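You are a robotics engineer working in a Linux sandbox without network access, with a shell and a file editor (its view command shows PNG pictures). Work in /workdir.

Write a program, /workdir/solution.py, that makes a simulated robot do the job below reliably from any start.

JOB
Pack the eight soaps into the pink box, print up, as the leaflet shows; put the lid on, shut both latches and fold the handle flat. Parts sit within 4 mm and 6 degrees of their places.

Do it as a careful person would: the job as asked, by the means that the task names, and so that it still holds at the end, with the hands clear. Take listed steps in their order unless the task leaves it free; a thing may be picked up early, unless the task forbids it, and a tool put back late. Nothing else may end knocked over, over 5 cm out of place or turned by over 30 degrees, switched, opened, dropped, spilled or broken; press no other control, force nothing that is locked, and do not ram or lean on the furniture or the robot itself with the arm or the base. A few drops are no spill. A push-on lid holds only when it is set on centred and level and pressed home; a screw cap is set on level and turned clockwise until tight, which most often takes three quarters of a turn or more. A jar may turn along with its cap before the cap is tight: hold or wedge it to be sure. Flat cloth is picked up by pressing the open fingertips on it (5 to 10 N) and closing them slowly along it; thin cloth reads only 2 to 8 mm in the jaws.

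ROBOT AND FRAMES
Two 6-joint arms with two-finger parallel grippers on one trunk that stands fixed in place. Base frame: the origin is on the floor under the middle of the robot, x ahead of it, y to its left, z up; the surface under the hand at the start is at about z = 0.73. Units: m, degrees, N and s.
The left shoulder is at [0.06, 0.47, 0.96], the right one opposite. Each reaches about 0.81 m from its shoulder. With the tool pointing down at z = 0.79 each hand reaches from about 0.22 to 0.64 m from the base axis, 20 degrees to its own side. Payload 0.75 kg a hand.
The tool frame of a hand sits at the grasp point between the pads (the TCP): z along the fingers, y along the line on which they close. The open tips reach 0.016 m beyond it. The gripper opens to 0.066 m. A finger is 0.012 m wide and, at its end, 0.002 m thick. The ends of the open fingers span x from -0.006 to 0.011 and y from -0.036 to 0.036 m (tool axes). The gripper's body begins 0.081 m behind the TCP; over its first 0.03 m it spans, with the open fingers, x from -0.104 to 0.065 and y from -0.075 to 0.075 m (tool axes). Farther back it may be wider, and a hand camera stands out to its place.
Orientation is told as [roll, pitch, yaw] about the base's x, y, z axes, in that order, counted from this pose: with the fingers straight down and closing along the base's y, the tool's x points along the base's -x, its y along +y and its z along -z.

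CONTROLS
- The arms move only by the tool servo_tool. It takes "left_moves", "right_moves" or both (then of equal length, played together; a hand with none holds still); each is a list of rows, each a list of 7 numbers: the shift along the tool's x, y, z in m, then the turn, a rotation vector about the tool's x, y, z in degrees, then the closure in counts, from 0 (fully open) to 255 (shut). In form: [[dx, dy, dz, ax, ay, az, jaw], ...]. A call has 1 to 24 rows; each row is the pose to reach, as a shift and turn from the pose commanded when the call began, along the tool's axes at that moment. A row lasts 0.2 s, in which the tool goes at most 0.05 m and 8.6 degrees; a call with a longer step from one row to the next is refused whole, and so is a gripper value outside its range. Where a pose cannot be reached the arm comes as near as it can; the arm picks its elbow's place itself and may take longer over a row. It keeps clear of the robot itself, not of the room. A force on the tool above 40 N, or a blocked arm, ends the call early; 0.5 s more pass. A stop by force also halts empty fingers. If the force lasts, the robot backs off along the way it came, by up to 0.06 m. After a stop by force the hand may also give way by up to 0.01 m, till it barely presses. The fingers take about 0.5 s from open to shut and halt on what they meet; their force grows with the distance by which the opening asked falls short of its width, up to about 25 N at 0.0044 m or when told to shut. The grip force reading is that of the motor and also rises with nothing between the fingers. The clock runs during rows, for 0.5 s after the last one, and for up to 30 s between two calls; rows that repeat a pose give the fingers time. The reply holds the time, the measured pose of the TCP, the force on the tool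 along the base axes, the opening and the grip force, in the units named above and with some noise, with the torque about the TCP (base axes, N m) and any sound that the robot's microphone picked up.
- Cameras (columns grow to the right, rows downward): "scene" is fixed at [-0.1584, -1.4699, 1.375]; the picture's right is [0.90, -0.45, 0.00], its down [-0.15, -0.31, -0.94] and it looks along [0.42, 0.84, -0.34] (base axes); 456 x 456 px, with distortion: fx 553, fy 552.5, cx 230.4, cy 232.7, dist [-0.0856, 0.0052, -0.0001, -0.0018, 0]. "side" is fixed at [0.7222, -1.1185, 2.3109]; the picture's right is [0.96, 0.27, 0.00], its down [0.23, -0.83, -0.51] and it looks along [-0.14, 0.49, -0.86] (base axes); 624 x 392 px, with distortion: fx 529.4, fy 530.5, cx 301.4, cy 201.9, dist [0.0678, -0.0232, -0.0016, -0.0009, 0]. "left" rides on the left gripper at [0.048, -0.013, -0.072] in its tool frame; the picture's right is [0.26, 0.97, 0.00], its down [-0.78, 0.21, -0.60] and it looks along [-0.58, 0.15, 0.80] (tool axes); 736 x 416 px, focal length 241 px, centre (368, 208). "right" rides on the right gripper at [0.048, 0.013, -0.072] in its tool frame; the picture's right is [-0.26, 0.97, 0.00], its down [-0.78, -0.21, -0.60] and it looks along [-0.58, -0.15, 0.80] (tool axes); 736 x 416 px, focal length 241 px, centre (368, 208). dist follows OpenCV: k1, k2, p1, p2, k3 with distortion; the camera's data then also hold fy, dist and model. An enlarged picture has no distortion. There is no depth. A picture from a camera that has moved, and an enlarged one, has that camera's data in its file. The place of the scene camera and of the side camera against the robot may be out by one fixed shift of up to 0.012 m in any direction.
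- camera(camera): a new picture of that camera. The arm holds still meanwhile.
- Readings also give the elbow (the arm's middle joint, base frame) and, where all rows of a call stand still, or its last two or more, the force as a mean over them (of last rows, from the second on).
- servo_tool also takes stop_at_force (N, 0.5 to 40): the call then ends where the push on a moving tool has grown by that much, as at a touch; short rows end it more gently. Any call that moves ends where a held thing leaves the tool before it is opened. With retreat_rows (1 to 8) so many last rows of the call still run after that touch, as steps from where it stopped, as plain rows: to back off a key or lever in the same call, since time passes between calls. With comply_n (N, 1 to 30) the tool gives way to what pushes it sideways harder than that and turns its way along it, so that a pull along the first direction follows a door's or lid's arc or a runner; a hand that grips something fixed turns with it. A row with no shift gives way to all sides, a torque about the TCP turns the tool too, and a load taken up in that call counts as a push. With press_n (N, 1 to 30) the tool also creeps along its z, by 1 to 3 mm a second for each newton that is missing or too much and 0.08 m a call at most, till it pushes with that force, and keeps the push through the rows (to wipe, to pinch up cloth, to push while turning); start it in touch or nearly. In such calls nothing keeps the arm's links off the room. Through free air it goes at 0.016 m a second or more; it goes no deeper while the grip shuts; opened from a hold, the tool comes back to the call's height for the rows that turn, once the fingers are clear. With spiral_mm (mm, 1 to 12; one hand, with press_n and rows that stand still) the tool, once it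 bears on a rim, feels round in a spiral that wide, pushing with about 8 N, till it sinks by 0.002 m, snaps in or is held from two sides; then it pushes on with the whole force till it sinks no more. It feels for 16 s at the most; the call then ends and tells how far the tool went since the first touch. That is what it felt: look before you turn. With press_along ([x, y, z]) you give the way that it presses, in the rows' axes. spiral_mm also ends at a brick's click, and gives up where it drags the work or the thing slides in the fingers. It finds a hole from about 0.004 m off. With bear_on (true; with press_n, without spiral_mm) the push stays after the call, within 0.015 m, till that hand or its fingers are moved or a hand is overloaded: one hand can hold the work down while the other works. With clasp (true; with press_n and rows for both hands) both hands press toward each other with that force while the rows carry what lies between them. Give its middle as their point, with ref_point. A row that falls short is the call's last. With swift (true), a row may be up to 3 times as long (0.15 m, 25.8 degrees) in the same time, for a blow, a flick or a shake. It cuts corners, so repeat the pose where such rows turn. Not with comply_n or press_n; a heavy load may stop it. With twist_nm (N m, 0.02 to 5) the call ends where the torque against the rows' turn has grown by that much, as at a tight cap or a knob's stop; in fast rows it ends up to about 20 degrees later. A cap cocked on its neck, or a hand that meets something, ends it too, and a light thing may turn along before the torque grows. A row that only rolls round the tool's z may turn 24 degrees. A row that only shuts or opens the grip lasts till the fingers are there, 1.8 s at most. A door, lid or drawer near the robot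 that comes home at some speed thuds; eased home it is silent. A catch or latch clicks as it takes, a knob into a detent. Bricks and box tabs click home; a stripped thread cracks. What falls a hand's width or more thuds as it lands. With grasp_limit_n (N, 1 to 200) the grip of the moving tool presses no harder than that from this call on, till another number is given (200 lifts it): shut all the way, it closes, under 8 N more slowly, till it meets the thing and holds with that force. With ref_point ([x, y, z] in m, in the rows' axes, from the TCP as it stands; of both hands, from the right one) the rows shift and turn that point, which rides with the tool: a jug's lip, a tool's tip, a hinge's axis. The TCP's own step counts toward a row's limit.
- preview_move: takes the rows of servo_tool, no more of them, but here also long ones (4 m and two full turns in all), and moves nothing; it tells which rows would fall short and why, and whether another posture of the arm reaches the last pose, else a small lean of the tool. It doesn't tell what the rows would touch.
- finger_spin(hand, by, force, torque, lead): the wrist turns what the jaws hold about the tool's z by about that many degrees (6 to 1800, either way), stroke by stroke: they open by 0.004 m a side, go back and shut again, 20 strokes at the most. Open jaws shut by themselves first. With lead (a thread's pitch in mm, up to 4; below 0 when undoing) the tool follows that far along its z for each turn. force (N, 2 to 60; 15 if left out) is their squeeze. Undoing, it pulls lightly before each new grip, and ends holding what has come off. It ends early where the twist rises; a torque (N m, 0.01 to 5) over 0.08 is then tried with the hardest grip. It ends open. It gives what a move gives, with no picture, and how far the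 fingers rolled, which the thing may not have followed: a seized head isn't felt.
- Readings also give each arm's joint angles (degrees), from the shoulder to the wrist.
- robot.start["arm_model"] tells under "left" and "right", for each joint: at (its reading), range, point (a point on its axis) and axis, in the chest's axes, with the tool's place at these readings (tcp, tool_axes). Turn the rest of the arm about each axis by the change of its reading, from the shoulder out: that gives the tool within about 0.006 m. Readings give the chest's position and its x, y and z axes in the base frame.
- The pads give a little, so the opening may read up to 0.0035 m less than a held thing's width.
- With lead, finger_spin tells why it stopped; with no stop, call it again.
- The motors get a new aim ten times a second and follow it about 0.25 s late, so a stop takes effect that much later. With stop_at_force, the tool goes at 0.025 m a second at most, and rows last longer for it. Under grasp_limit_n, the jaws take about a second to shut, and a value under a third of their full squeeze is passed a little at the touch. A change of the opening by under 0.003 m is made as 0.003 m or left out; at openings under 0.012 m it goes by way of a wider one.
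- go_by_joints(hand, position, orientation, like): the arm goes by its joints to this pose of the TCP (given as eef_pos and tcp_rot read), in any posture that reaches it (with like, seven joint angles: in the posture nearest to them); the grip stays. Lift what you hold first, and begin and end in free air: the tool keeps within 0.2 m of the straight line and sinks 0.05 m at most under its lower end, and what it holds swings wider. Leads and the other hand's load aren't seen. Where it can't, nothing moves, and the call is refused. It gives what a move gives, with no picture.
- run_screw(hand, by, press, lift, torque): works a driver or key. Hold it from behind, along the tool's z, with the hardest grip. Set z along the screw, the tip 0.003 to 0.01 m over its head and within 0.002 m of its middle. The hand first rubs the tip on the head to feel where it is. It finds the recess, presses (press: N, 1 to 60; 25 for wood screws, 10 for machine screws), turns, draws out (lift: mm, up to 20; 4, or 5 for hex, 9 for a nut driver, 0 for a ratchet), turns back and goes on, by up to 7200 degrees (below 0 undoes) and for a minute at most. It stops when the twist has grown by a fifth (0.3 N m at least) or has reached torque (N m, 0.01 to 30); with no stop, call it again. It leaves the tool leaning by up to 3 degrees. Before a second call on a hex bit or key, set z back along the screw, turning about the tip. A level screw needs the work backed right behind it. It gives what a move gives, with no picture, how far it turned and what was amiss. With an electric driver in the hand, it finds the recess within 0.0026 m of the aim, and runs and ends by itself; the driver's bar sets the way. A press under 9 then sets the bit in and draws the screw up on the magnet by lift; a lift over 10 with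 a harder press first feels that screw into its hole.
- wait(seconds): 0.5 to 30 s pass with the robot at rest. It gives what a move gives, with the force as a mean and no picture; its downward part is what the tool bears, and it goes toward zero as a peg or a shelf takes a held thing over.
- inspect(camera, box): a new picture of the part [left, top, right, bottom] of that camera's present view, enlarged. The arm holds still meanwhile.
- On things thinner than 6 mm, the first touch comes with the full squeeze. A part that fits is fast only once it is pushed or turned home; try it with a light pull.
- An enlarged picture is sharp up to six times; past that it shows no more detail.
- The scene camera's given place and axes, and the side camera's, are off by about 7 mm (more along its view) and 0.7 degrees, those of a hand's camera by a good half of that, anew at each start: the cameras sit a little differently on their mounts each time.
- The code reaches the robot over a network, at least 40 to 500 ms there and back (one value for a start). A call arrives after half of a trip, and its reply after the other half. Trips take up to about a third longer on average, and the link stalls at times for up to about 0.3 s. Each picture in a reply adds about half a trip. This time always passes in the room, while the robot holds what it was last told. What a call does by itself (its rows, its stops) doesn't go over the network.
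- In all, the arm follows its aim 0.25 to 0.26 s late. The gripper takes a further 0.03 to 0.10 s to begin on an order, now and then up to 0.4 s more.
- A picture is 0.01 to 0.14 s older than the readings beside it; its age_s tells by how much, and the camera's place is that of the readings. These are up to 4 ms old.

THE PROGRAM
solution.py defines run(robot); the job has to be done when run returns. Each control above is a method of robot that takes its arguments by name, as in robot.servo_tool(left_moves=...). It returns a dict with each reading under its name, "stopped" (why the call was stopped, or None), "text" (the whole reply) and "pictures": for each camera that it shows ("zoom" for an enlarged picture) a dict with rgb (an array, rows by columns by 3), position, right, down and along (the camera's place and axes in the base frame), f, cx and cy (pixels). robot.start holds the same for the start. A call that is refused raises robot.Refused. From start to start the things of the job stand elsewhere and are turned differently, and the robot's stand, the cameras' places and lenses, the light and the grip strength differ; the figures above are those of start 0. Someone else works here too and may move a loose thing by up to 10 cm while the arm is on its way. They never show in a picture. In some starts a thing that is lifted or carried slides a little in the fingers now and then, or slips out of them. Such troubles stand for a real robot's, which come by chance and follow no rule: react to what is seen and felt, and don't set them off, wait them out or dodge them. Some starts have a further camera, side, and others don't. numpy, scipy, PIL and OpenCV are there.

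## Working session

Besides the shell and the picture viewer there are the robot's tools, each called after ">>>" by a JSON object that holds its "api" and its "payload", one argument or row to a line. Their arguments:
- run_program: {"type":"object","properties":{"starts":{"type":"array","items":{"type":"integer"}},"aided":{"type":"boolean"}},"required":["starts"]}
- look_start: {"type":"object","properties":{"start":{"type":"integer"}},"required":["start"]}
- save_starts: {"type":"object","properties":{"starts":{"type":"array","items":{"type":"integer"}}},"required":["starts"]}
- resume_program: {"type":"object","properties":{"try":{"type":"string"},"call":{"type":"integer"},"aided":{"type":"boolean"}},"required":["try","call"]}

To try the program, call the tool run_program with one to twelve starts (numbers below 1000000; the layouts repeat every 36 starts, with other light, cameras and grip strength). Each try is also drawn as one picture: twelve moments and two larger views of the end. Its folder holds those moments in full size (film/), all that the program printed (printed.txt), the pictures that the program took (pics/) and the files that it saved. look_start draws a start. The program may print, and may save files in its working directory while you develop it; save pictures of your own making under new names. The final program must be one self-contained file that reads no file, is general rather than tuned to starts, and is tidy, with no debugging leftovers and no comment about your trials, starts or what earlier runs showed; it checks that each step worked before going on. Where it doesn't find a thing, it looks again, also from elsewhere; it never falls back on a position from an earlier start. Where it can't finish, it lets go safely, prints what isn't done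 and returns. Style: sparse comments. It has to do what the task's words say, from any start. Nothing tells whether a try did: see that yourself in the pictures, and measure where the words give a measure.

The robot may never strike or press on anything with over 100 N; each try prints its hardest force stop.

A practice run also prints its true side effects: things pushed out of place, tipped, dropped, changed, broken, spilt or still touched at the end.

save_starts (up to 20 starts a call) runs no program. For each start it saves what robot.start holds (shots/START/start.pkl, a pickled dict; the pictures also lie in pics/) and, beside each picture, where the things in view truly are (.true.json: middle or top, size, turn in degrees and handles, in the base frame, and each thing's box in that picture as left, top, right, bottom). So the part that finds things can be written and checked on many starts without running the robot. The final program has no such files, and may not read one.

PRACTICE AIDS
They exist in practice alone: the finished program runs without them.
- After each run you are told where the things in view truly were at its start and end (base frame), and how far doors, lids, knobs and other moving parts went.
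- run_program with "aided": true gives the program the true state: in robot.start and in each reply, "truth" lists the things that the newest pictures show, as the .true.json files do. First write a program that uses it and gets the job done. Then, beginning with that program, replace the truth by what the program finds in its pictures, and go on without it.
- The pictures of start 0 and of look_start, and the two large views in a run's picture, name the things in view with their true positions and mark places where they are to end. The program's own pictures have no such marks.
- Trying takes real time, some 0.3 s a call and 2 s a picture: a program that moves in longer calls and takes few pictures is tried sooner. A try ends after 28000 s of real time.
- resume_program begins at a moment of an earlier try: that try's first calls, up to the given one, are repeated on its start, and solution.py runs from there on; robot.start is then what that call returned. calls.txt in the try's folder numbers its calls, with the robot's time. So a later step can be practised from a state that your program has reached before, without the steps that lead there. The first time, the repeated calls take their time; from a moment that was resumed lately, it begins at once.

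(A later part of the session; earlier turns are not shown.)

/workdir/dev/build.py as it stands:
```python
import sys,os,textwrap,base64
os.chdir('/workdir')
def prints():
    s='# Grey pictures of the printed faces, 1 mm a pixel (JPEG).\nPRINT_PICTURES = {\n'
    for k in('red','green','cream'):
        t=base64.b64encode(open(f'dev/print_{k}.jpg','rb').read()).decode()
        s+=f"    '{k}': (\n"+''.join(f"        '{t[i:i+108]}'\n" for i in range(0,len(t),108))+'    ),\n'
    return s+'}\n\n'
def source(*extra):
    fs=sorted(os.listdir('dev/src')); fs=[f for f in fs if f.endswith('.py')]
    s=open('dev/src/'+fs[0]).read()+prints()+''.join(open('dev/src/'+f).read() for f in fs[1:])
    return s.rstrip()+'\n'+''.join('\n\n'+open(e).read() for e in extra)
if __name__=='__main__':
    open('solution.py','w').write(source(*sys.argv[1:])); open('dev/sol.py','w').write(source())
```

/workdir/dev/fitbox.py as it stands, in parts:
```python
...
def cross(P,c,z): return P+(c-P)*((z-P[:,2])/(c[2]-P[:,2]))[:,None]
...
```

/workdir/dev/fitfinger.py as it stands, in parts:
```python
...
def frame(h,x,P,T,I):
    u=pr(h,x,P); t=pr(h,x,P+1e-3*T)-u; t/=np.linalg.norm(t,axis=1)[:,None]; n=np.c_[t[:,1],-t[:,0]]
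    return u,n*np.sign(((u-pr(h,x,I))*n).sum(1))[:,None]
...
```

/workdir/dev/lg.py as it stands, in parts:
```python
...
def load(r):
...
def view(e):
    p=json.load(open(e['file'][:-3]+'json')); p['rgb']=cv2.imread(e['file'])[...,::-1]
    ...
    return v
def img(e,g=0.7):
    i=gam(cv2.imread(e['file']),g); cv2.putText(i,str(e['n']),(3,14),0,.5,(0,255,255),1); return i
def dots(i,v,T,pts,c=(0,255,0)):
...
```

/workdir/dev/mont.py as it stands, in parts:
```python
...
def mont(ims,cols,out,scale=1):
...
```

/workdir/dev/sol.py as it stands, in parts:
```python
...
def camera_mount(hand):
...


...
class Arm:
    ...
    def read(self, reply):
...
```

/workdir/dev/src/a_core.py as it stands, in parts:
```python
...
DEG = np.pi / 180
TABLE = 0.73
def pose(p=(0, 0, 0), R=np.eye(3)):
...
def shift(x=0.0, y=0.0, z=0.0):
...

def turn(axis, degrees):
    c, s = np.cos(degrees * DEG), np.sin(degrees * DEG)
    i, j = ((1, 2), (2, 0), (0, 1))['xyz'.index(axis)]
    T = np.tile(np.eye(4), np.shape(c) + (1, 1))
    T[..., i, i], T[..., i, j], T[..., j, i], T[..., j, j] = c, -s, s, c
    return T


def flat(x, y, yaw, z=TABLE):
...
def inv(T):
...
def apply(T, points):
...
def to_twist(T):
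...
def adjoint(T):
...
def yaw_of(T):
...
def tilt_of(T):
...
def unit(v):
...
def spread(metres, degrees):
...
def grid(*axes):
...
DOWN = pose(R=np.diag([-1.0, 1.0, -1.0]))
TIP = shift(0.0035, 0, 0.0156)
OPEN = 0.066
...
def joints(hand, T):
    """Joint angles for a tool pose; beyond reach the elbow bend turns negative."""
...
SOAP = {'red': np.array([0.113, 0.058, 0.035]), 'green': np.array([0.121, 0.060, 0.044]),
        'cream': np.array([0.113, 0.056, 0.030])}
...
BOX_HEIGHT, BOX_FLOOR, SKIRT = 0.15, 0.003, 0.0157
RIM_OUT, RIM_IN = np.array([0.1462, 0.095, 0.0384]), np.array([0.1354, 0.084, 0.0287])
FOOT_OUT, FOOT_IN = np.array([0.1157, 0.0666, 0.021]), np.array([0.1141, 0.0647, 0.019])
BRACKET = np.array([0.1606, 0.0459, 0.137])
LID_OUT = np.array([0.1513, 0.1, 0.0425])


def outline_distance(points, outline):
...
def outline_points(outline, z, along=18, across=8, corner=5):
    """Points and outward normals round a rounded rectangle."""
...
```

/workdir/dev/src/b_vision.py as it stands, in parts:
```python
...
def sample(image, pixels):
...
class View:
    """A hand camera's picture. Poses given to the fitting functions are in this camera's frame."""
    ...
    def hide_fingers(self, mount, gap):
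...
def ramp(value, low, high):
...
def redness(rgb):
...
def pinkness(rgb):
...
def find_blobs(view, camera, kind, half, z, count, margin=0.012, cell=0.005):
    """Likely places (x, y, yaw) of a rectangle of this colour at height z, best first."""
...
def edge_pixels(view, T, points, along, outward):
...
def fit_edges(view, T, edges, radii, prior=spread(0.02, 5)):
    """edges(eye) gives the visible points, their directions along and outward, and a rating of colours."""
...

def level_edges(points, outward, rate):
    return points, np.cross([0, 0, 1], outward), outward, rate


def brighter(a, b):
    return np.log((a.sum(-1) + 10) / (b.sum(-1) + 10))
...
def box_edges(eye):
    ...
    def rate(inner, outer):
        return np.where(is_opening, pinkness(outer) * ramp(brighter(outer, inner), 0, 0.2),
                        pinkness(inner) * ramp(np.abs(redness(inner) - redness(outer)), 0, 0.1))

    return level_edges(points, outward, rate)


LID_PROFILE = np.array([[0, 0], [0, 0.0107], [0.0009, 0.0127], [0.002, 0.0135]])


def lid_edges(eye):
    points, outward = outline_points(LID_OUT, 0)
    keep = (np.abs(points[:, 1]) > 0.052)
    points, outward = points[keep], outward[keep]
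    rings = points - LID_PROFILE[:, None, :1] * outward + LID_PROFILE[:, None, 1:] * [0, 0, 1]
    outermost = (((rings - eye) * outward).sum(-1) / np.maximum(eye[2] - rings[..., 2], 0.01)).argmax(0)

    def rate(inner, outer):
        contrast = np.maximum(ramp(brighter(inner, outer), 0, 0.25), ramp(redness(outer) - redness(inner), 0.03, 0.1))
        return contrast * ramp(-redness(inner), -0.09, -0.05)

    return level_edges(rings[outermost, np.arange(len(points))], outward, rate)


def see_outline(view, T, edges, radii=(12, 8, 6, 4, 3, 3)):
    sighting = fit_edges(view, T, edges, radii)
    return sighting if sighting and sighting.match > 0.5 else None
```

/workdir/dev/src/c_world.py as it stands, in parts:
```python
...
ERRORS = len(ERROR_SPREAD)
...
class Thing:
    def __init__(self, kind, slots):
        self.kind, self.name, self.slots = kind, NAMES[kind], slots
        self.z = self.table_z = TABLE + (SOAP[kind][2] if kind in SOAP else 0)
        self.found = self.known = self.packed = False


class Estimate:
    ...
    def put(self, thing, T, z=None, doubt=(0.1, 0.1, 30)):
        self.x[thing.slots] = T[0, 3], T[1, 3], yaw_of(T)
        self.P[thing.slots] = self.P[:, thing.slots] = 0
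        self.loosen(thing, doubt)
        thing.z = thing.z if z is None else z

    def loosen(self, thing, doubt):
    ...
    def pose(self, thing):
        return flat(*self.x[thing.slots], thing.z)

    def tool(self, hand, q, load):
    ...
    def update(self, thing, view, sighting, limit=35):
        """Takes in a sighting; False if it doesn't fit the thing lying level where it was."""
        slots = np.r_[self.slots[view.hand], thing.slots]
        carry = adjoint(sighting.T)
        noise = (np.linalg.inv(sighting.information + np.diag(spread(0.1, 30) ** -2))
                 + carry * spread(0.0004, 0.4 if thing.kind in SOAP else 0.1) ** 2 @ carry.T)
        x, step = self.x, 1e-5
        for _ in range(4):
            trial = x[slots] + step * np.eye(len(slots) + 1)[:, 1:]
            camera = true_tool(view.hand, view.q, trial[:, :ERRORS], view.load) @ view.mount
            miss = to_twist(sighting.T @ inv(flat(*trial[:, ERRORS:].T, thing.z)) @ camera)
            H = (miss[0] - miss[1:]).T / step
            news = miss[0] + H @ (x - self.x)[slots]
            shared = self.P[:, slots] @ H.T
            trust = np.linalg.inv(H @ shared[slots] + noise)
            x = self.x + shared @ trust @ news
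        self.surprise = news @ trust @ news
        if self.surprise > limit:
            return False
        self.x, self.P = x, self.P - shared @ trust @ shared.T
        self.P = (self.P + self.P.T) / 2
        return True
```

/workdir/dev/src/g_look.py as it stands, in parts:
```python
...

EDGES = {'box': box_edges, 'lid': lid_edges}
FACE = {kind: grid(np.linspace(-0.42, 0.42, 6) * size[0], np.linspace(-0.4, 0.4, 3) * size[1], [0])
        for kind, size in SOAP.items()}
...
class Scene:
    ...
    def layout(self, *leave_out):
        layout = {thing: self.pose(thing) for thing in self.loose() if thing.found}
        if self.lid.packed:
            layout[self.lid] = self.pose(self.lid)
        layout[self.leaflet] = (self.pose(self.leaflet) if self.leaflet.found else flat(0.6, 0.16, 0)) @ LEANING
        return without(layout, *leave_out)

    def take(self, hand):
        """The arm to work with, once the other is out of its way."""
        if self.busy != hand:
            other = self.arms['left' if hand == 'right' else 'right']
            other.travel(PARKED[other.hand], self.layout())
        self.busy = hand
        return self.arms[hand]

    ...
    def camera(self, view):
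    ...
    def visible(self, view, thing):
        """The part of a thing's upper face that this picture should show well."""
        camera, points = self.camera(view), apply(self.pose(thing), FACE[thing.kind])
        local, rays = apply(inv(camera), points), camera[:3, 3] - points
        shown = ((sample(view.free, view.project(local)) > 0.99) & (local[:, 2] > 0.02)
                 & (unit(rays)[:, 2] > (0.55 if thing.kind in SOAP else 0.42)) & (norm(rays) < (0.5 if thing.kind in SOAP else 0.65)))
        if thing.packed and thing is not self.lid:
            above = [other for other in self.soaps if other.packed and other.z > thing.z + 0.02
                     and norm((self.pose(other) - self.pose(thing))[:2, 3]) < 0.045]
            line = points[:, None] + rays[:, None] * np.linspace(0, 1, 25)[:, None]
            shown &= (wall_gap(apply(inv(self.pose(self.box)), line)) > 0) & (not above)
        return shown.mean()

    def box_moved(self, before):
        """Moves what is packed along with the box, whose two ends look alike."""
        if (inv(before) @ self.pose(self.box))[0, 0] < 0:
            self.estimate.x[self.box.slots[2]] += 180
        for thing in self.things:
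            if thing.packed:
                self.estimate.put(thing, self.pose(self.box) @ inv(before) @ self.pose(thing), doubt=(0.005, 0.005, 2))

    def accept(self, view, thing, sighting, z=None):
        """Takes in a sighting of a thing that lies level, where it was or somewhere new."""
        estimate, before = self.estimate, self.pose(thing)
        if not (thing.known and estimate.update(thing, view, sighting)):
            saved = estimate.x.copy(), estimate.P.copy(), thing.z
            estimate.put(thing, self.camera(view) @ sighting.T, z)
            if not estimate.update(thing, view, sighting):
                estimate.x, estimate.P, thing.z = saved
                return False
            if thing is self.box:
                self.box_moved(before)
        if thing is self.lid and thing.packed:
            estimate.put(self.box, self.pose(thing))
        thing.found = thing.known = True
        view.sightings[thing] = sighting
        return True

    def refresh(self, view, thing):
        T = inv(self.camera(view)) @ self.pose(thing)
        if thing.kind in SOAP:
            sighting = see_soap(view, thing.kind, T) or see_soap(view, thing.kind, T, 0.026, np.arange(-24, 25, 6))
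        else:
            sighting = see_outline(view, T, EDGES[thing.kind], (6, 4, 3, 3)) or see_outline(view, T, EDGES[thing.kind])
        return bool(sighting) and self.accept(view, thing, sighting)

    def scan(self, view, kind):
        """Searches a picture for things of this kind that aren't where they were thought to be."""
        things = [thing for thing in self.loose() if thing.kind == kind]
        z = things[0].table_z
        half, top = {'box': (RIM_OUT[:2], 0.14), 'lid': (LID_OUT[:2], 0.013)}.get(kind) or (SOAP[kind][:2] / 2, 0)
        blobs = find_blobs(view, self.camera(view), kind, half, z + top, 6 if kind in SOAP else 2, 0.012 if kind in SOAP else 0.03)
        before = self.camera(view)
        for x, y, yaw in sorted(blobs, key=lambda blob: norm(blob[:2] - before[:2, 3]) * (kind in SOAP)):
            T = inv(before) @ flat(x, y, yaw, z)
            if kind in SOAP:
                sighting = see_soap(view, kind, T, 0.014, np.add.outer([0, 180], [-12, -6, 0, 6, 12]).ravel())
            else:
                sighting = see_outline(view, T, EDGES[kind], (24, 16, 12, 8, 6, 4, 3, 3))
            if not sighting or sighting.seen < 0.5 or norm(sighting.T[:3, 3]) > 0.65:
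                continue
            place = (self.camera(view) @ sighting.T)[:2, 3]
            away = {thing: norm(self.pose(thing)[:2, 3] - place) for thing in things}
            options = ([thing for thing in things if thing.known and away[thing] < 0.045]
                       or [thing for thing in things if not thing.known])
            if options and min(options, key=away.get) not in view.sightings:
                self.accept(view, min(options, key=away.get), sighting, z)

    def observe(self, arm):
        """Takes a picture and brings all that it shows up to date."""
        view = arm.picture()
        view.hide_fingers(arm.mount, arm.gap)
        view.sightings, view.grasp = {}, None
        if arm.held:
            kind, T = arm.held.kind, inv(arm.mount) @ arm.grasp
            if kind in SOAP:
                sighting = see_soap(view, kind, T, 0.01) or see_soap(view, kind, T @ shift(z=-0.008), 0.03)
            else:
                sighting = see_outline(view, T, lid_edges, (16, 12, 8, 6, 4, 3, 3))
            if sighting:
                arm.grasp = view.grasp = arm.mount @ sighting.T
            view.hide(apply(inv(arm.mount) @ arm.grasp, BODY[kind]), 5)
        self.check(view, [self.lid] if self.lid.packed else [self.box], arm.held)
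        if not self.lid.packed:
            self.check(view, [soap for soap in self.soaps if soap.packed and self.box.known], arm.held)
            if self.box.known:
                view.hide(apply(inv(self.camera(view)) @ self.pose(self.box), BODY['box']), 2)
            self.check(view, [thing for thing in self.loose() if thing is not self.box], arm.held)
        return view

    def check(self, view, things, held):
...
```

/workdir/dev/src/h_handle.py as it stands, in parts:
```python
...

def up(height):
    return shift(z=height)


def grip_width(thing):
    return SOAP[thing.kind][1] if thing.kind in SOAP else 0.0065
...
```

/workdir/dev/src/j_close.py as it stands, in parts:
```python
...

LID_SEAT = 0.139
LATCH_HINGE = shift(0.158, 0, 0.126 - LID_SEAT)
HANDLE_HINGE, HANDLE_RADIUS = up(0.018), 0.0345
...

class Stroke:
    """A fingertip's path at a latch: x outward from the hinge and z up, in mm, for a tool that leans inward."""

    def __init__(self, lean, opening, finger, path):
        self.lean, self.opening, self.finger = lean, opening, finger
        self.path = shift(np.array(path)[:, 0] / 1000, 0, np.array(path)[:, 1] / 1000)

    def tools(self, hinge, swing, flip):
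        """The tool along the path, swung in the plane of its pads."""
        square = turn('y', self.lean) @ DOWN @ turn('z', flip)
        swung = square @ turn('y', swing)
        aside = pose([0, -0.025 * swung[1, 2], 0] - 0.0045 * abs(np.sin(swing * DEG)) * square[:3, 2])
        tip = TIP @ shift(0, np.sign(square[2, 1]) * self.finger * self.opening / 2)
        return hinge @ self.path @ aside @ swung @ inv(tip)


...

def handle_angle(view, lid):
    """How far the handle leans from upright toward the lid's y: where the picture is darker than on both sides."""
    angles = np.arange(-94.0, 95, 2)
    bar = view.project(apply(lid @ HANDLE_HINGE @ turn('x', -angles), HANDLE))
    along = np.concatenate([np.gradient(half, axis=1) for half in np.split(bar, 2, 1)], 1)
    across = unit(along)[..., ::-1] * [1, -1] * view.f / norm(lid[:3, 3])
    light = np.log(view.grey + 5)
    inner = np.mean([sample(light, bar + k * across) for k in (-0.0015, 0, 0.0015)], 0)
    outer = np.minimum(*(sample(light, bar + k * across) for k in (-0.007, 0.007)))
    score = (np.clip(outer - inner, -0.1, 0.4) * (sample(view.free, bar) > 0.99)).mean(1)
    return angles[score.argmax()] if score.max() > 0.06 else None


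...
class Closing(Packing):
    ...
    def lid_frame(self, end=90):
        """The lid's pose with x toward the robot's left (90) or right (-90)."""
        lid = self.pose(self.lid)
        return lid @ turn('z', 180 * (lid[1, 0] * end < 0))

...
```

View /workdir/pics/m.png

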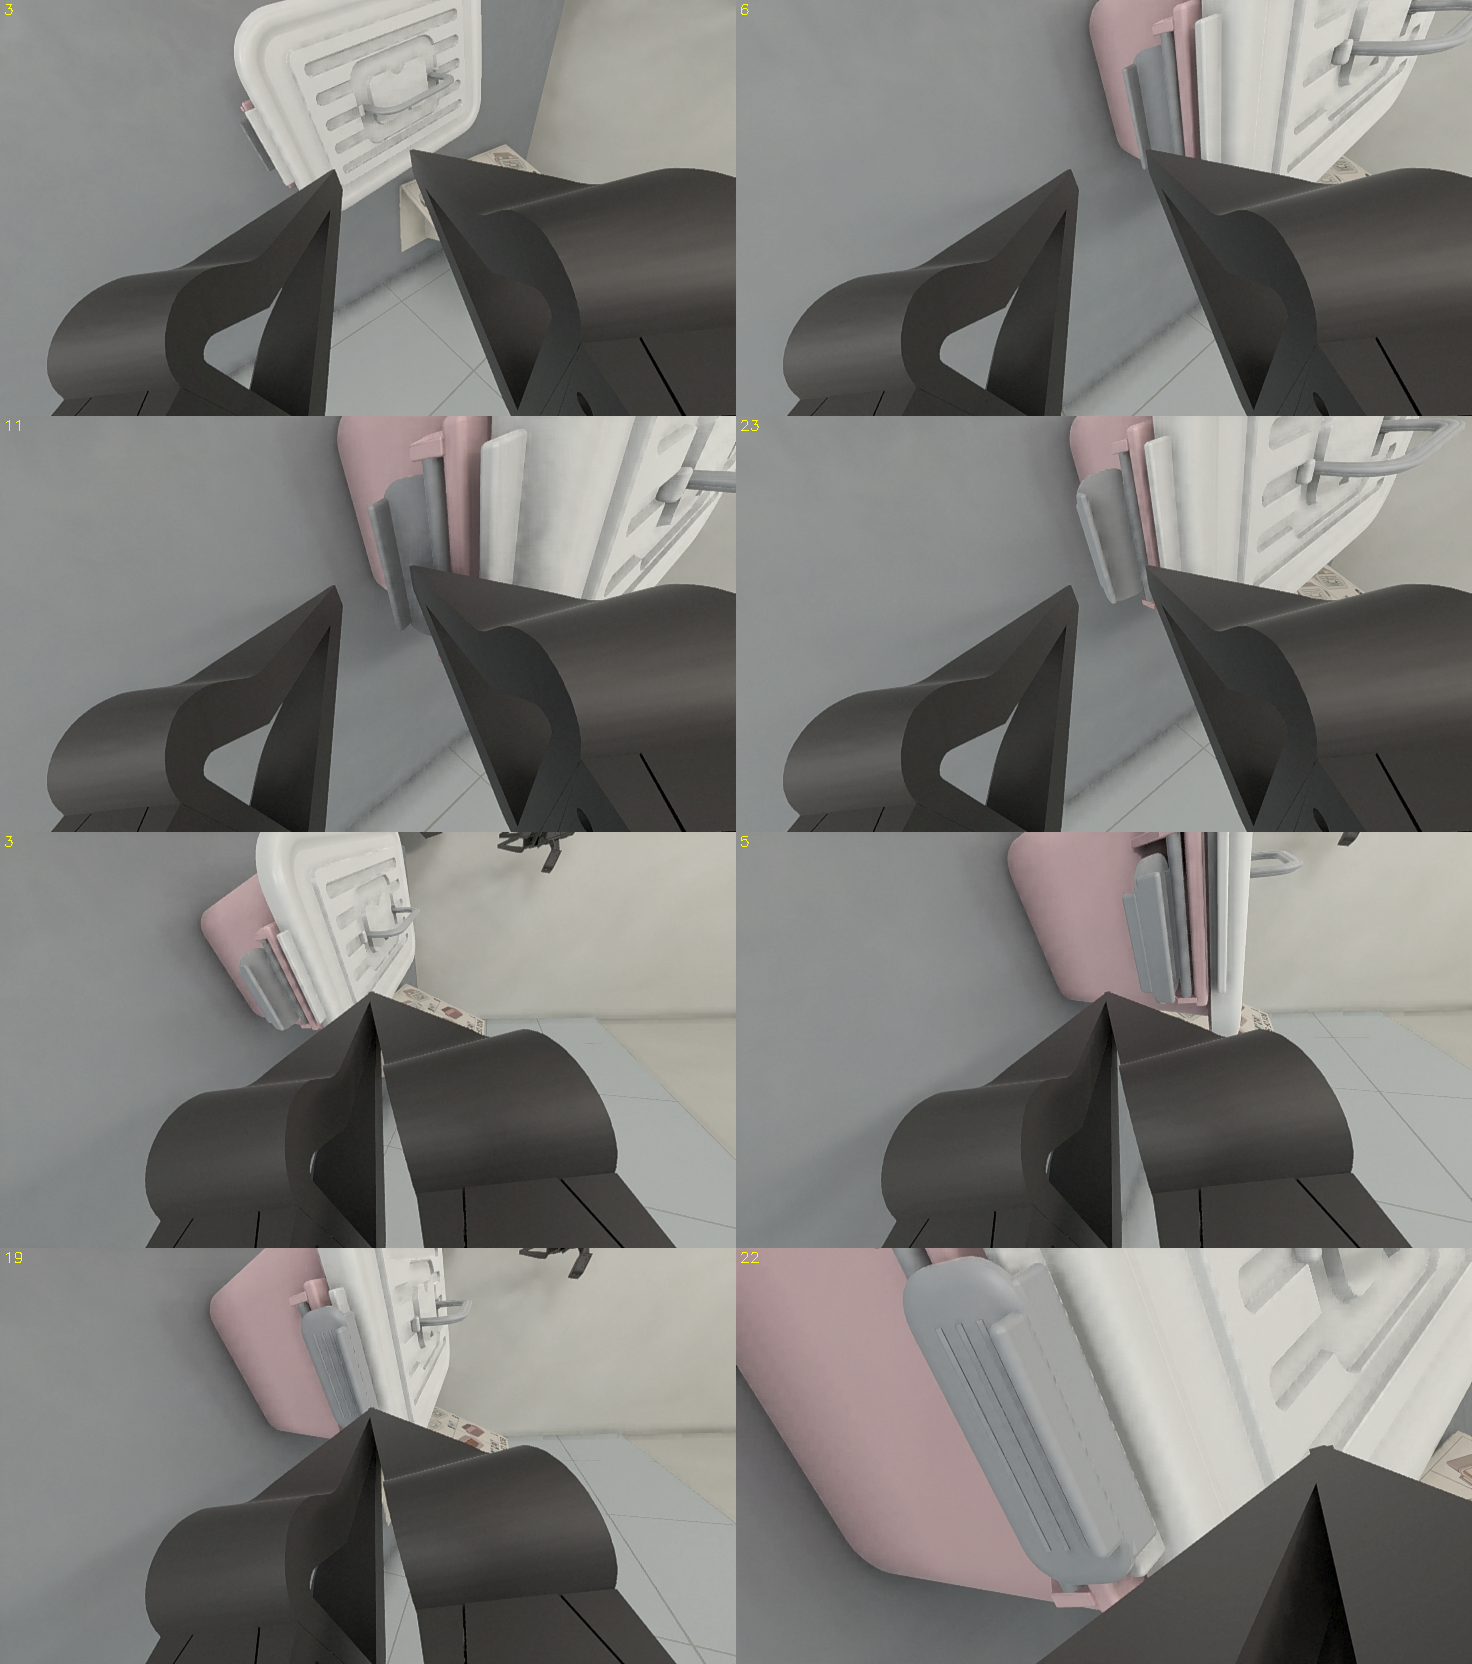

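```bash
cd /workdir && python - <<'EOF'
import re
p='dev/src/b_vision.py'; s=open(p).read()
old=s[s.index("LID_PROFILE = "):s.index("def see_outline")]
new='''LID_PROFILE = np.array([[0, 0], [0, 0.0107], [0.0009, 0.0127], [0.002, 0.0135]])


def lid_edges(eye):
    points, outward = outline_points(LID_OUT, 0)
    rays = unit(eye - points)
    near = (rays * outward).sum(1)
    keep = (np.abs(points[:, 1]) > 0.052) & ((near > 0.2) | (rays[:, 2] > 0.25))
    points, outward, near = points[keep], outward[keep], near[keep]
    rings = points - LID_PROFILE[:, None, :1] * outward + LID_PROFILE[:, None, 1:] * [0, 0, 1]
    outermost = (((rings - eye) * outward).sum(-1) / np.maximum(eye[2] - rings[..., 2], 0.01)).argmax(0) * (near < 0)

    def rate(inner, outer):
        contrast = np.maximum(ramp(brighter(inner, outer), 0, 0.25), ramp(redness(outer) - redness(inner), 0.03, 0.1))
        return contrast * ramp(-redness(inner), -0.09, -0.05)

    return (rings[outermost, np.arange(len(points))], np.cross([0, 0, 1], outward),
            outward - np.outer(near, [0, 0, 1]), rate)


def wall_edges(eye):
    """The foot of the box and the upright outlines of its corners, where the lid and the latches don't hide them."""
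    foot, outward = outline_points(FOOT_OUT, 0, 0, 0, 30)
    rising = outline_points(RIM_IN + FOOT_OUT - FOOT_IN, BOX_HEIGHT, 0, 0, 30)[0] - foot
    shown = ((eye - foot) * np.cross(np.cross([0, 0, 1], outward), rising)).sum(1) > 0
    turning, parts = np.flatnonzero(shown != np.roll(shown, 1)), np.linspace(0.1, 0.8, 10)
    corners = np.repeat(turning, len(parts))
    upright = foot[corners] + np.tile(parts, len(turning))[:, None] * rising[corners], rising[corners], outward[corners]
    foot, outward = outline_points(FOOT_OUT, 0.001, 14, 10)
    near = (unit(eye - foot) * outward).sum(1) > 0.2
    level = foot[near], np.cross([0, 0, 1], outward[near]), outward[near] - [0, 0, 1]
    points, along, outward = (np.vstack(pair) for pair in zip(upright, level))
    x, y, z = np.abs(ray := np.linspace(points, eye, 60)).transpose(2, 0, 1)
    hidden = (((outline_distance(ray, LID_OUT) < 0.004) & (np.abs(z - 0.146) < 0.016))
              | ((np.abs(x - 0.165) < 0.028) & (y < 0.05) & (np.abs(z - 0.125) < 0.034))).any(0)
    return points[~hidden], along[~hidden], outward[~hidden], pink_edge


def closed_edges(eye):
    """The box with its lid on."""
    seat = np.array([0, 0, LID_SEAT])
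    (points, *lid, lid_rate), (*walls, wall_rate) = lid_edges(eye - seat), wall_edges(eye)
    edges = [np.vstack(pair) for pair in zip((points + seat, *lid), walls)]
    on_lid = (np.arange(len(edges[0])) < len(points))[:, None]
    return (*edges, lambda inner, outer: np.where(on_lid, lid_rate(inner, outer), wall_rate(inner, outer)))


'''
s=s.replace(old,new)
s=s.replace('''        return np.where(is_opening, pinkness(outer) * ramp(brighter(outer, inner), 0, 0.2),
                        pinkness(inner) * ramp(np.abs(redness(inner) - redness(outer)), 0, 0.1))

    return level_edges(points, outward, rate)
''','''        return np.where(is_opening, pinkness(outer) * ramp(brighter(outer, inner), 0, 0.2), pink_edge(inner, outer))

    return points, np.cross([0, 0, 1], outward), outward, rate
''')
s=s.replace('''def level_edges(points, outward, rate):
    return points, np.cross([0, 0, 1], outward), outward, rate


''','''def pink_edge(inner, outer):
    return pinkness(inner) * ramp(np.abs(redness(inner) - redness(outer)), 0, 0.1)


''')
open(p,'w').write(s)
p='dev/src/a_core.py'; s=open(p).read()
s=s.replace("LID_OUT = np.array([0.1513, 0.1, 0.0425])\n","LID_OUT, LID_SEAT = np.array([0.1513, 0.1, 0.0425]), 0.139\n")
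open(p,'w').write(s)
p='dev/src/j_close.py'; s=open(p).read()
s=s.replace("LID_SEAT = 0.139\n","")
open(p,'w').write(s)
EOF
python dev/build.py; cat > dev/t17.py <<'EOF'
from lg import *
ims=[]
for r,ns in (('015',(3,6,11,23)),('016',(3,5,19,24)),('017',(5,16))):
  L=load(r)
  for n in ns:
    e=L[n]; v=view(e); lid=e['poses'][1][1]; B=flat(*lid[:2,3],yaw_of(lid)); B=B@turn('z',180*(B[1,0]>0)); T=inv(e['cam'])@B
    i=img(e); dots(i,v,T,closed_edges(inv(T)[:3,3])[0],(0,0,255))
    s=fit_edges(v,T,closed_edges,(12,8,6,4,3,3))
    if s:
        H=shift(.158,0,.126); A=adjoint(inv(s.T@H)); C=A@np.linalg.inv(s.information+1e-6*np.eye(6))@A.T
        print(r,n,round(s.match,2),round(s.seen,2),(to_twist(inv(T@H)@s.T@H)/spread(.001,1)).round(1),'sd',(np.sqrt(np.diag(C))/spread(.001,1)).round(1),'tilt',tilt_of(e['cam']@s.T).round(1))
        dots(i,v,s.T,closed_edges(inv(s.T)[:3,3])[0]); dots(i,v,s.T,grid([.1606],np.linspace(-.0459,.0459,9),[.137]),(255,0,0))
    ims.append(i)
mont(ims,2,'/workdir/pics/m.png',1)
EOF
cd dev; python t17.py
```

```text
015 3 1.0 0.42 [ 3.3  0.7 -0.4  0.6  0.3  0.4] sd [1.3 0.5 3.4 3.  0.4 0.3] tilt 0.7
016 3 1.0 0.46 [ 4.3 -1.4 -3.   0.5  0.4  0.1] sd [0.8 0.8 1.3 0.4 0.2 0.5] tilt 0.6
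016 5 0.94 0.49 [ 1.9 -2.1 -2.   0.4 -0.5  0.5] sd [132.3  30.9  31.4   7.9  55.2  10.1] tilt 0.7
016 24 1.0 0.33 [-1.  -3.6  0.6 -0.2 -0.1 -0.9] sd [0.5 1.9 8.3 6.2 1.1 0.5] tilt 0.3
017 5 0.94 0.48 [ 8.1  2.7 -0.3  1.1  0.2 -0.4] sd [5.  2.2 2.5 0.5 0.8 0.6] tilt 1.2
```

View /workdir/pics/m.png

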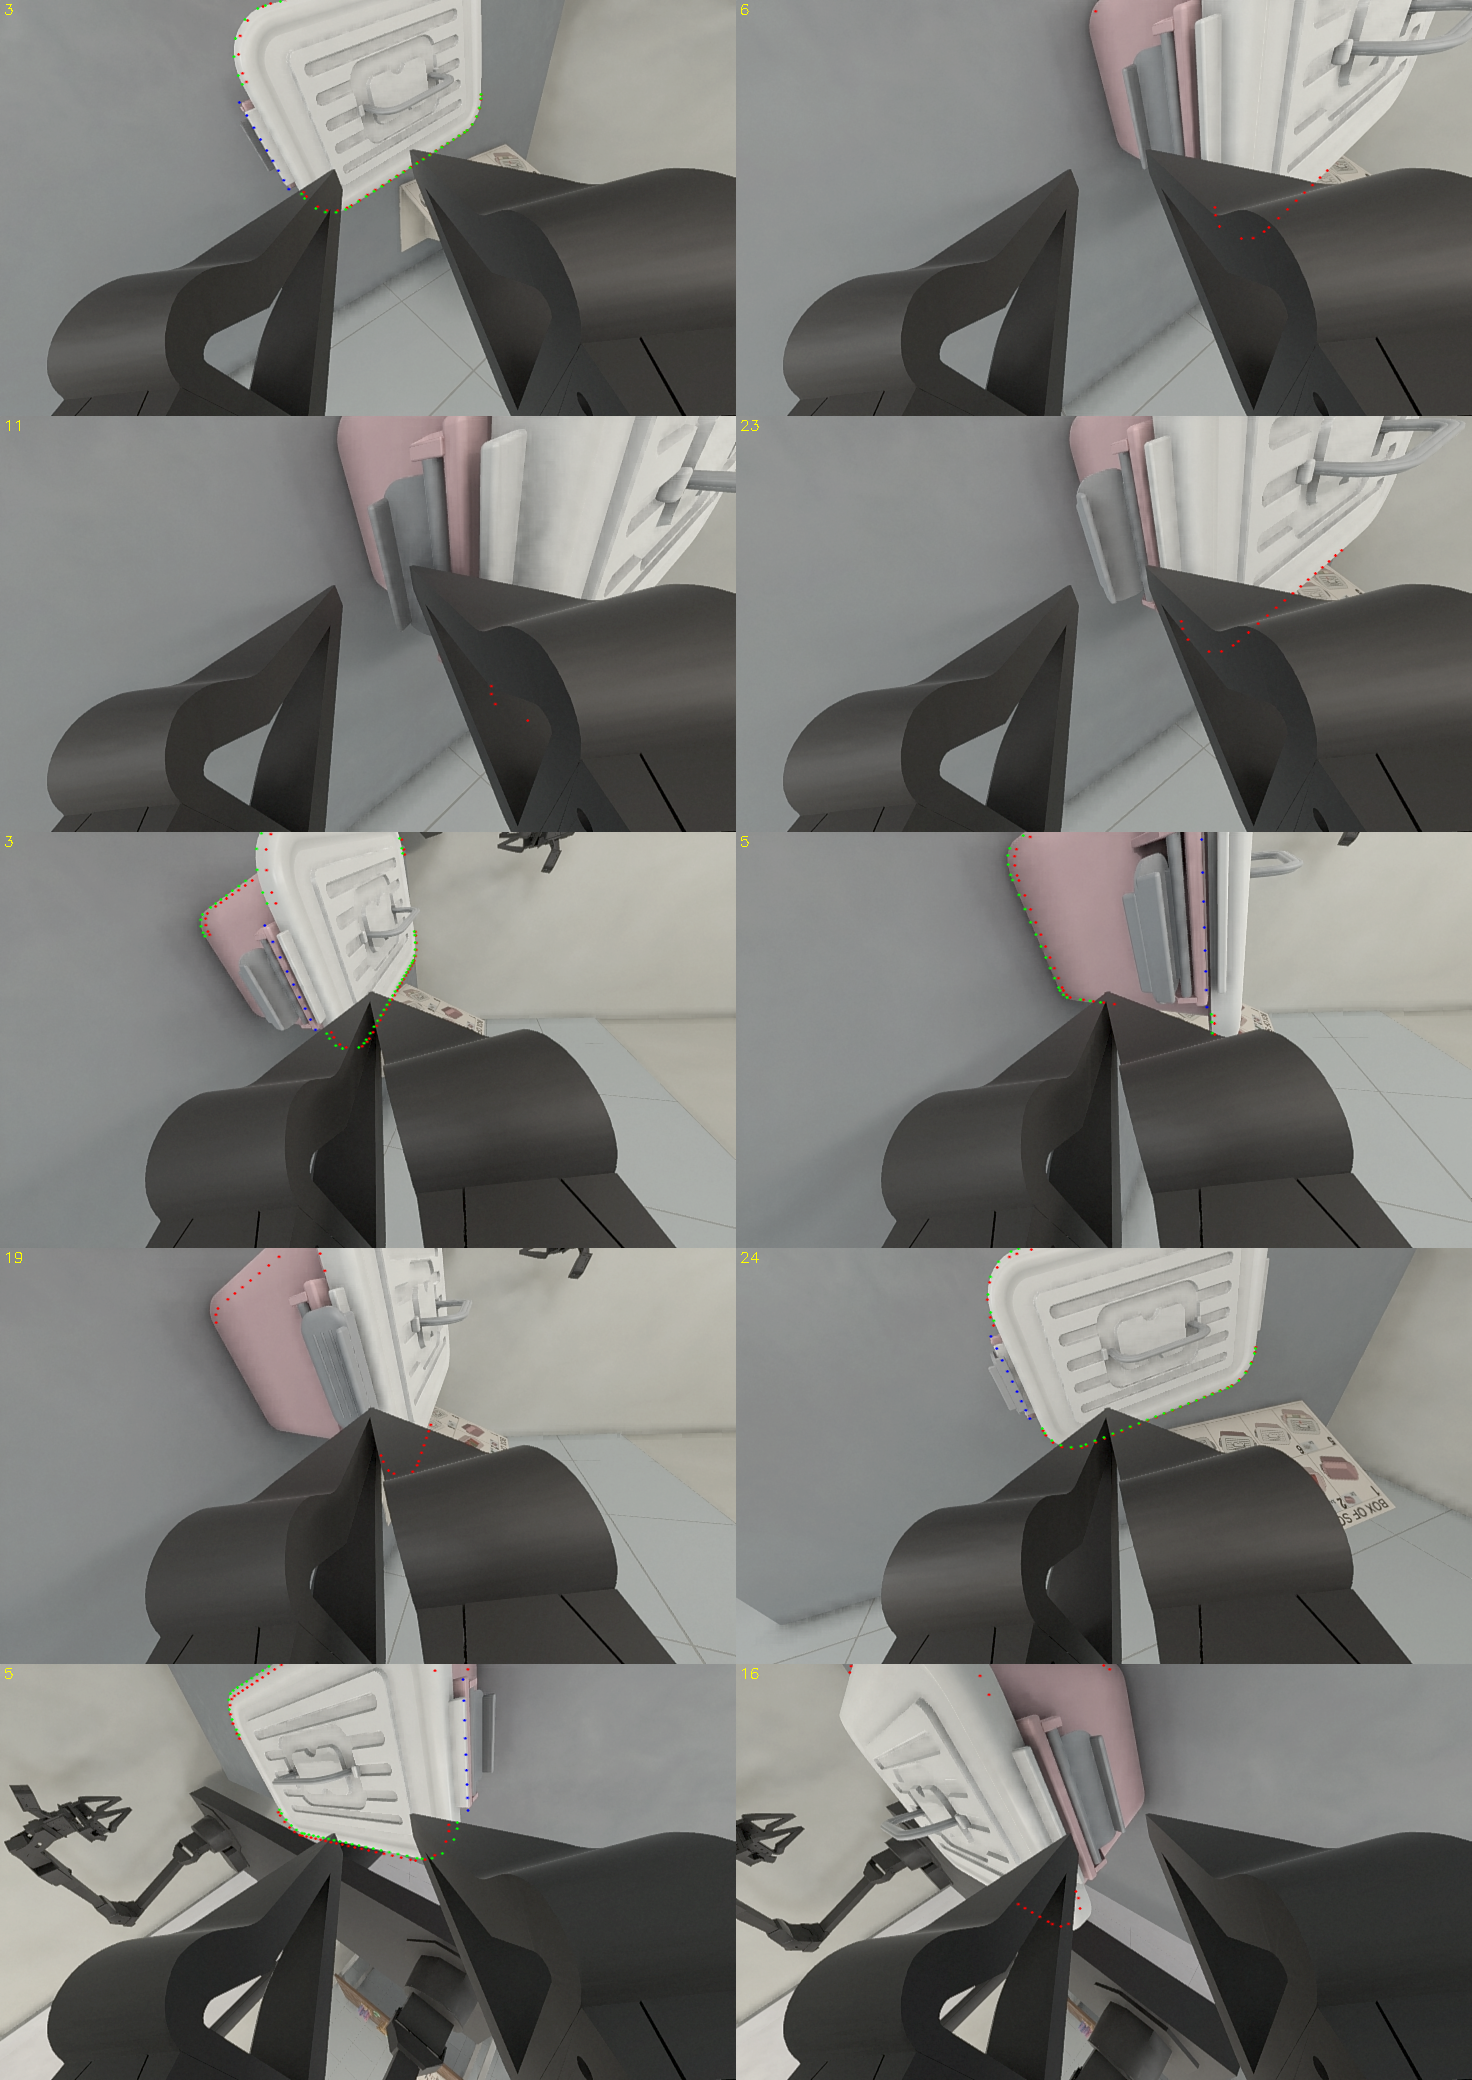

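```bash
cd /workdir && cp -r dev/src dev/src_bak1 && python - <<'EOF'
def sub(p, *pairs):
    s=open(p).read()
    for a,b in pairs:
        assert s.count(a)==1,(p,a,s.count(a)); s=s.replace(a,b)
    open(p,'w').write(s)
sub('dev/src/c_world.py',
("""        self.z = self.table_z = TABLE + (SOAP[kind][2] if kind in SOAP else 0)
""","""        self.z = self.table_z = TABLE + (SOAP[kind][2] if kind in SOAP else 0)
        self.lean = np.eye(4)
"""),
("""        thing.z = thing.z if z is None else z
""","""        if z is not None:
            thing.z, thing.lean = z, np.eye(4)
"""),
("return flat(*self.x[thing.slots], thing.z)\n","return flat(*self.x[thing.slots], thing.z) @ thing.lean\n"),
("inv(flat(*trial[:, ERRORS:].T, thing.z)) @ camera","inv(flat(*trial[:, ERRORS:].T, thing.z) @ thing.lean) @ camera"),
("doesn't fit the thing lying level where it was","doesn't fit the thing lying as it was"),
)
sub('dev/src/g_look.py',
("EDGES = {'box': box_edges, 'lid': lid_edges}\n","""EDGES = {'box': box_edges, 'lid': lid_edges, 'closed': closed_edges}
# What a thing looks like from above: its colour, its half sizes and their height in its frame.
TOPS = {'box': ('box', RIM_OUT[:2], 0.14), 'lid': ('lid', LID_OUT[:2], 0.013), 'closed': ('lid', LID_OUT[:2], 0.152),
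        **{kind: (kind, size[:2] / 2, 0) for kind, size in SOAP.items()}}
"""),
("""            layout[self.lid] = self.pose(self.lid)
""","""            layout[self.lid] = up(LID_SEAT) @ self.pose(self.box)
"""),
("""    def take(self, hand):
""","""    def shape(self, thing):
        return 'closed' if thing is self.box and self.lid.packed else thing.kind

    def take(self, hand):
"""),
("        if thing.packed and thing is not self.lid:\n","        if thing.packed:\n"),
("""        for thing in self.things:
            if thing.packed:
                self.estimate.put(thing, self.pose(self.box) @ inv(before) @ self.pose(thing), doubt=(0.005, 0.005, 2))
""","""        for soap in self.soaps:
            if soap.packed:
                self.estimate.put(soap, self.pose(self.box) @ inv(before) @ self.pose(soap), doubt=(0.005, 0.005, 2))
"""),
("""        if thing is self.lid and thing.packed:
            estimate.put(self.box, self.pose(thing))
""",""),
("""            sighting = see_outline(view, T, EDGES[thing.kind], (6, 4, 3, 3)) or see_outline(view, T, EDGES[thing.kind])
""","""            edges = EDGES[self.shape(thing)]
            sighting = see_outline(view, T, edges, (6, 4, 3, 3), 0.85) or see_outline(view, T, edges)
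"""),
("""        half, top = {'box': (RIM_OUT[:2], 0.14), 'lid': (LID_OUT[:2], 0.013)}.get(kind) or (SOAP[kind][:2] / 2, 0)
        blobs = find_blobs(view, self.camera(view), kind, half,""","""        colour, half, top = TOPS[self.shape(things[0])]
        blobs = find_blobs(view, self.camera(view), colour, half,"""),
("see_outline(view, T, EDGES[kind], (24,","see_outline(view, T, EDGES[self.shape(things[0])], (24,"),
("""        self.check(view, [self.lid] if self.lid.packed else [self.box], arm.held)
""","""        self.check(view, [self.box], arm.held)
"""),
)
sub('dev/src/b_vision.py',
("""def see_outline(view, T, edges, radii=(12, 8, 6, 4, 3, 3)):
    sighting = fit_edges(view, T, edges, radii)
    return sighting if sighting and sighting.match > 0.5 else None""","""def see_outline(view, T, edges, radii=(12, 8, 6, 4, 3, 3), match=0.5):
    sighting = fit_edges(view, T, edges, radii)
    return sighting if sighting and sighting.match > match else None"""))
sub('dev/src/h_handle.py',("""def up(height):
    return shift(z=height)


""",""))
sub('dev/src/a_core.py',("""def turn(axis, degrees):""","""def up(height):
    return shift(z=height)


def turn(axis, degrees):"""))
p='dev/src/j_close.py'; s=open(p).read()
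a=s.index("class Stroke:"); b=s.index("def handle_angle")
s=s[:a]+'''# The lower fingertip's way round a latch's hinge, in mm outward and up: it slips under the hanging
# flap, drags it out on the pad, lifts it and tips it toward the lid.
UNDER_FLAP = (-8, -35)
ROUND_HINGE = [(-8, -25), (0, -23), (8, -19), (15, -13), (20, -5), (21, 4), (17, 13), (11, 19)]


def latch_tools(hinge, end, lean, swing, path):
    """Poses of a hand that points at the box's end, one finger over the other, its camera toward the robot."""
    x, z = np.transpose(path) / 1000
    turned = turn('z', swing) @ turn('y', lean) @ DOWN @ turn('z', end)
    tip = TIP @ shift(0, -np.sign(turned[2, 1]) * OPEN / 2)
    return hinge @ shift(x + 0.0045 * abs(np.sin(swing * DEG)), 0.02 * np.sin(swing * DEG), z) @ turned @ inv(tip)


'''+s[b:]
s=s.replace("LATCH_HINGE = shift(0.158, 0, 0.126 - LID_SEAT)","LATCH_HINGE = shift(0.158, 0, -0.013)")
s=s.replace("        lid = self.pose(self.lid)\n        return lid @","        lid = up(LID_SEAT) @ self.pose(self.box)\n        return lid @")
open(p,'w').write(s)
EOF
python dev/build.py; cat > dev/t19.py <<'EOF'
from lg import *
class V: pass
pic=dict(rgb=np.zeros((416,736,3),np.uint8),f=241.3,cx=368,cy=208)
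def sd(hand,T,B):
    m=camera_mount(hand); v=View(pic); v.hide_fingers(m,OPEN); C=inv(T@m)@B
    p,al,o,_=closed_edges(inv(C)[:3,3]); px,n=edge_pixels(v,C,p,al,o); P=apply(C,p); u=(sample(v.free,px)>.99)&(P[:,2]>.02)
    P=P[u];n=n[u]; sl=np.c_[n,-(n*P[:,:2]).sum(1)/P[:,2]]*v.f/P[:,2:]; J=np.c_[sl,np.cross(P,sl)]
    I=J.T@J+np.diag(spread(.05,.7)**-2); A=adjoint(inv(C@shift(.158,0,.126))); return u.sum(),(np.sqrt(np.diag(A@np.linalg.inv(I)@A.T))[:3]*1000).round(1)
for hand,end in(('right',-90),('left',90)):
  B=flat(.45,-.27,end); H=B@shift(.158,0,.126)
  for swing in(0,-20,20):
    T0=latch_tools(H,end,88,swing,[UNDER_FLAP])[0]
    print(hand,swing,joints(hand,T0).round(),T0[:3,0].round(2))
    for back in(.06,.09,.12):
        print('   ',back,[ (dz,dx,*sd(hand,up(dz)@T0@shift(dx,0,-back),B)) for dz,dx in((0,0),(0,.03),(.04,0),(.04,.03))])
EOF
cd dev; python t19.py | sed 's/np.int64//g; s/array//g'
```

```text
right 0 [-23.  30.  88.  70. 100. -60.] [-1. -0.  0.]
    0.06 [(0, 0, (22), ([1.8, 1.1, 0.6])), (0, 0.03, (29), ([1.6, 0.6, 0.3])), (0.04, 0, (25), ([2.3, 0.8, 0.8])), (0.04, 0.03, (27), ([2.3, 0.7, 0.8]))]
    0.09 [(0, 0, (26), ([1.7, 1.1, 0.6])), (0, 0.03, (30), ([1.7, 0.6, 0.3])), (0.04, 0, (29), ([2.6, 0.8, 0.8])), (0.04, 0.03, (28), ([2.7, 0.7, 0.8]))]
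    0.12 [(0, 0, (32), ([1.6, 1. , 0.6])), (0, 0.03, (34), ([1.7, 0.7, 0.3])), (0.04, 0, (32), ([2.1, 0.8, 0.7])), (0.04, 0.03, (30), ([3. , 0.7, 0.8]))]
right -20 [-26.  37. 106.  83.  90. -70.] [-0.94  0.34  0.  ]
    0.06 [(0, 0, (21), ([1.8, 1. , 0.4])), (0, 0.03, (25), ([1.7, 0.8, 0.3])), (0.04, 0, (27), ([2.6, 0.6, 1. ])), (0.04, 0.03, (24), ([2.4, 1.2, 1.1]))]
    0.09 [(0, 0, (26), ([1.8, 1.1, 0.3])), (0, 0.03, (31), ([1.7, 0.9, 0.4])), (0.04, 0, (24), ([2.1, 1.2, 0.8])), (0.04, 0.03, (28), ([2.4, 1.1, 0.9]))]
    0.12 [(0, 0, (26), ([1.9, 1.2, 0.4])), (0, 0.03, (36), ([1.8, 0.9, 0.4])), (0.04, 0, (25), ([2.2, 1.3, 0.7])), (0.04, 0.03, (33), ([2.4, 1.1, 0.8]))]
right 20 [-18.  22.  66.  60. 114. -52.] [-0.94 -0.34  0.  ]
    0.06 [(0, 0, (25), ([1.2, 1. , 0.5])), (0, 0.03, (27), ([1.3, 0.9, 0.3])), (0.04, 0, (20), ([1.7, 1.1, 0.6])), (0.04, 0.03, (23), ([2. , 1. , 0.7]))]
    0.09 [(0, 0, (29), ([1.2, 0.9, 0.5])), (0, 0.03, (34), ([1. , 0.9, 0.3])), (0.04, 0, (24), ([1.7, 1. , 0.5])), (0.04, 0.03, (26), ([1.4, 0.9, 0.5]))]
    0.12 [(0, 0, (33), ([1.4, 0.9, 0.6])), (0, 0.03, (38), ([1.1, 0.9, 0.3])), (0.04, 0, (29), ([1.8, 0.9, 0.5])), (0.04, 0.03, (33), ([1.2, 0.9, 0.4]))]
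left 0 [ -44.   14.   48. -117.   54.   43.] [-1.  0.  0.]
    0.06 [(0, 0, (22), ([1.7, 1.1, 0.6])), (0, 0.03, (29), ([1.6, 0.6, 0.3])), (0.04, 0, (25), ([2.3, 0.8, 0.8])), (0.04, 0.03, (27), ([2.3, 0.7, 0.8]))]
    0.09 [(0, 0, (26), ([1.6, 1.1, 0.6])), (0, 0.03, (31), ([1.6, 0.6, 0.3])), (0.04, 0, (28), ([2.7, 0.8, 0.8])), (0.04, 0.03, (28), ([2.7, 0.7, 0.8]))]
    0.12 [(0, 0, (32), ([1.6, 1. , 0.6])), (0, 0.03, (34), ([1.7, 0.7, 0.3])), (0.04, 0, (32), ([2.1, 0.8, 0.7])), (0.04, 0.03, (30), ([3. , 0.7, 0.8]))]
left -20 [-39.  -9. -10. -91.  71.   9.] [-0.94  0.34  0.  ]
    0.06 [(0, 0, (25), ([1.2, 1. , 0.5])), (0, 0.03, (27), ([1.2, 0.9, 0.3])), (0.04, 0, (20), ([1.7, 1.1, 0.6])), (0.04, 0.03, (22), ([2. , 1. , 0.7]))]
    0.09 [(0, 0, (29), ([1.2, 0.9, 0.5])), (0, 0.03, (33), ([1. , 0.9, 0.3])), (0.04, 0, (24), ([1.7, 1. , 0.5])), (0.04, 0.03, (25), ([1.7, 1. , 0.6]))]
    0.12 [(0, 0, (33), ([1.4, 0.9, 0.5])), (0, 0.03, (38), ([1.1, 0.9, 0.3])), (0.04, 0, (30), ([1.8, 0.9, 0.5])), (0.04, 0.03, (33), ([1.2, 0.9, 0.4]))]
left 20 [ -51.   22.   67. -153.   46.   71.] [-0.94 -0.34  0.  ]
    0.06 [(0, 0, (21), ([1.8, 1. , 0.4])), (0, 0.03, (25), ([1.7, 0.8, 0.3])), (0.04, 0, (21), ([2.7, 1.2, 1. ])), (0.04, 0.03, (24), ([2.4, 1.2, 1.1]))]
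    0.09 [(0, 0, (26), ([1.8, 1.1, 0.3])), (0, 0.03, (31), ([1.7, 0.9, 0.4])), (0.04, 0, (24), ([2.1, 1.2, 0.8])), (0.04, 0.03, (28), ([2.4, 1.1, 0.9]))]
    0.12 [(0, 0, (27), ([1.8, 1.2, 0.4])), (0, 0.03, (37), ([1.7, 0.9, 0.4])), (0.04, 0, (25), ([2.2, 1.3, 0.7])), (0.04, 0.03, (32), ([2.4, 1.1, 0.8]))]
```

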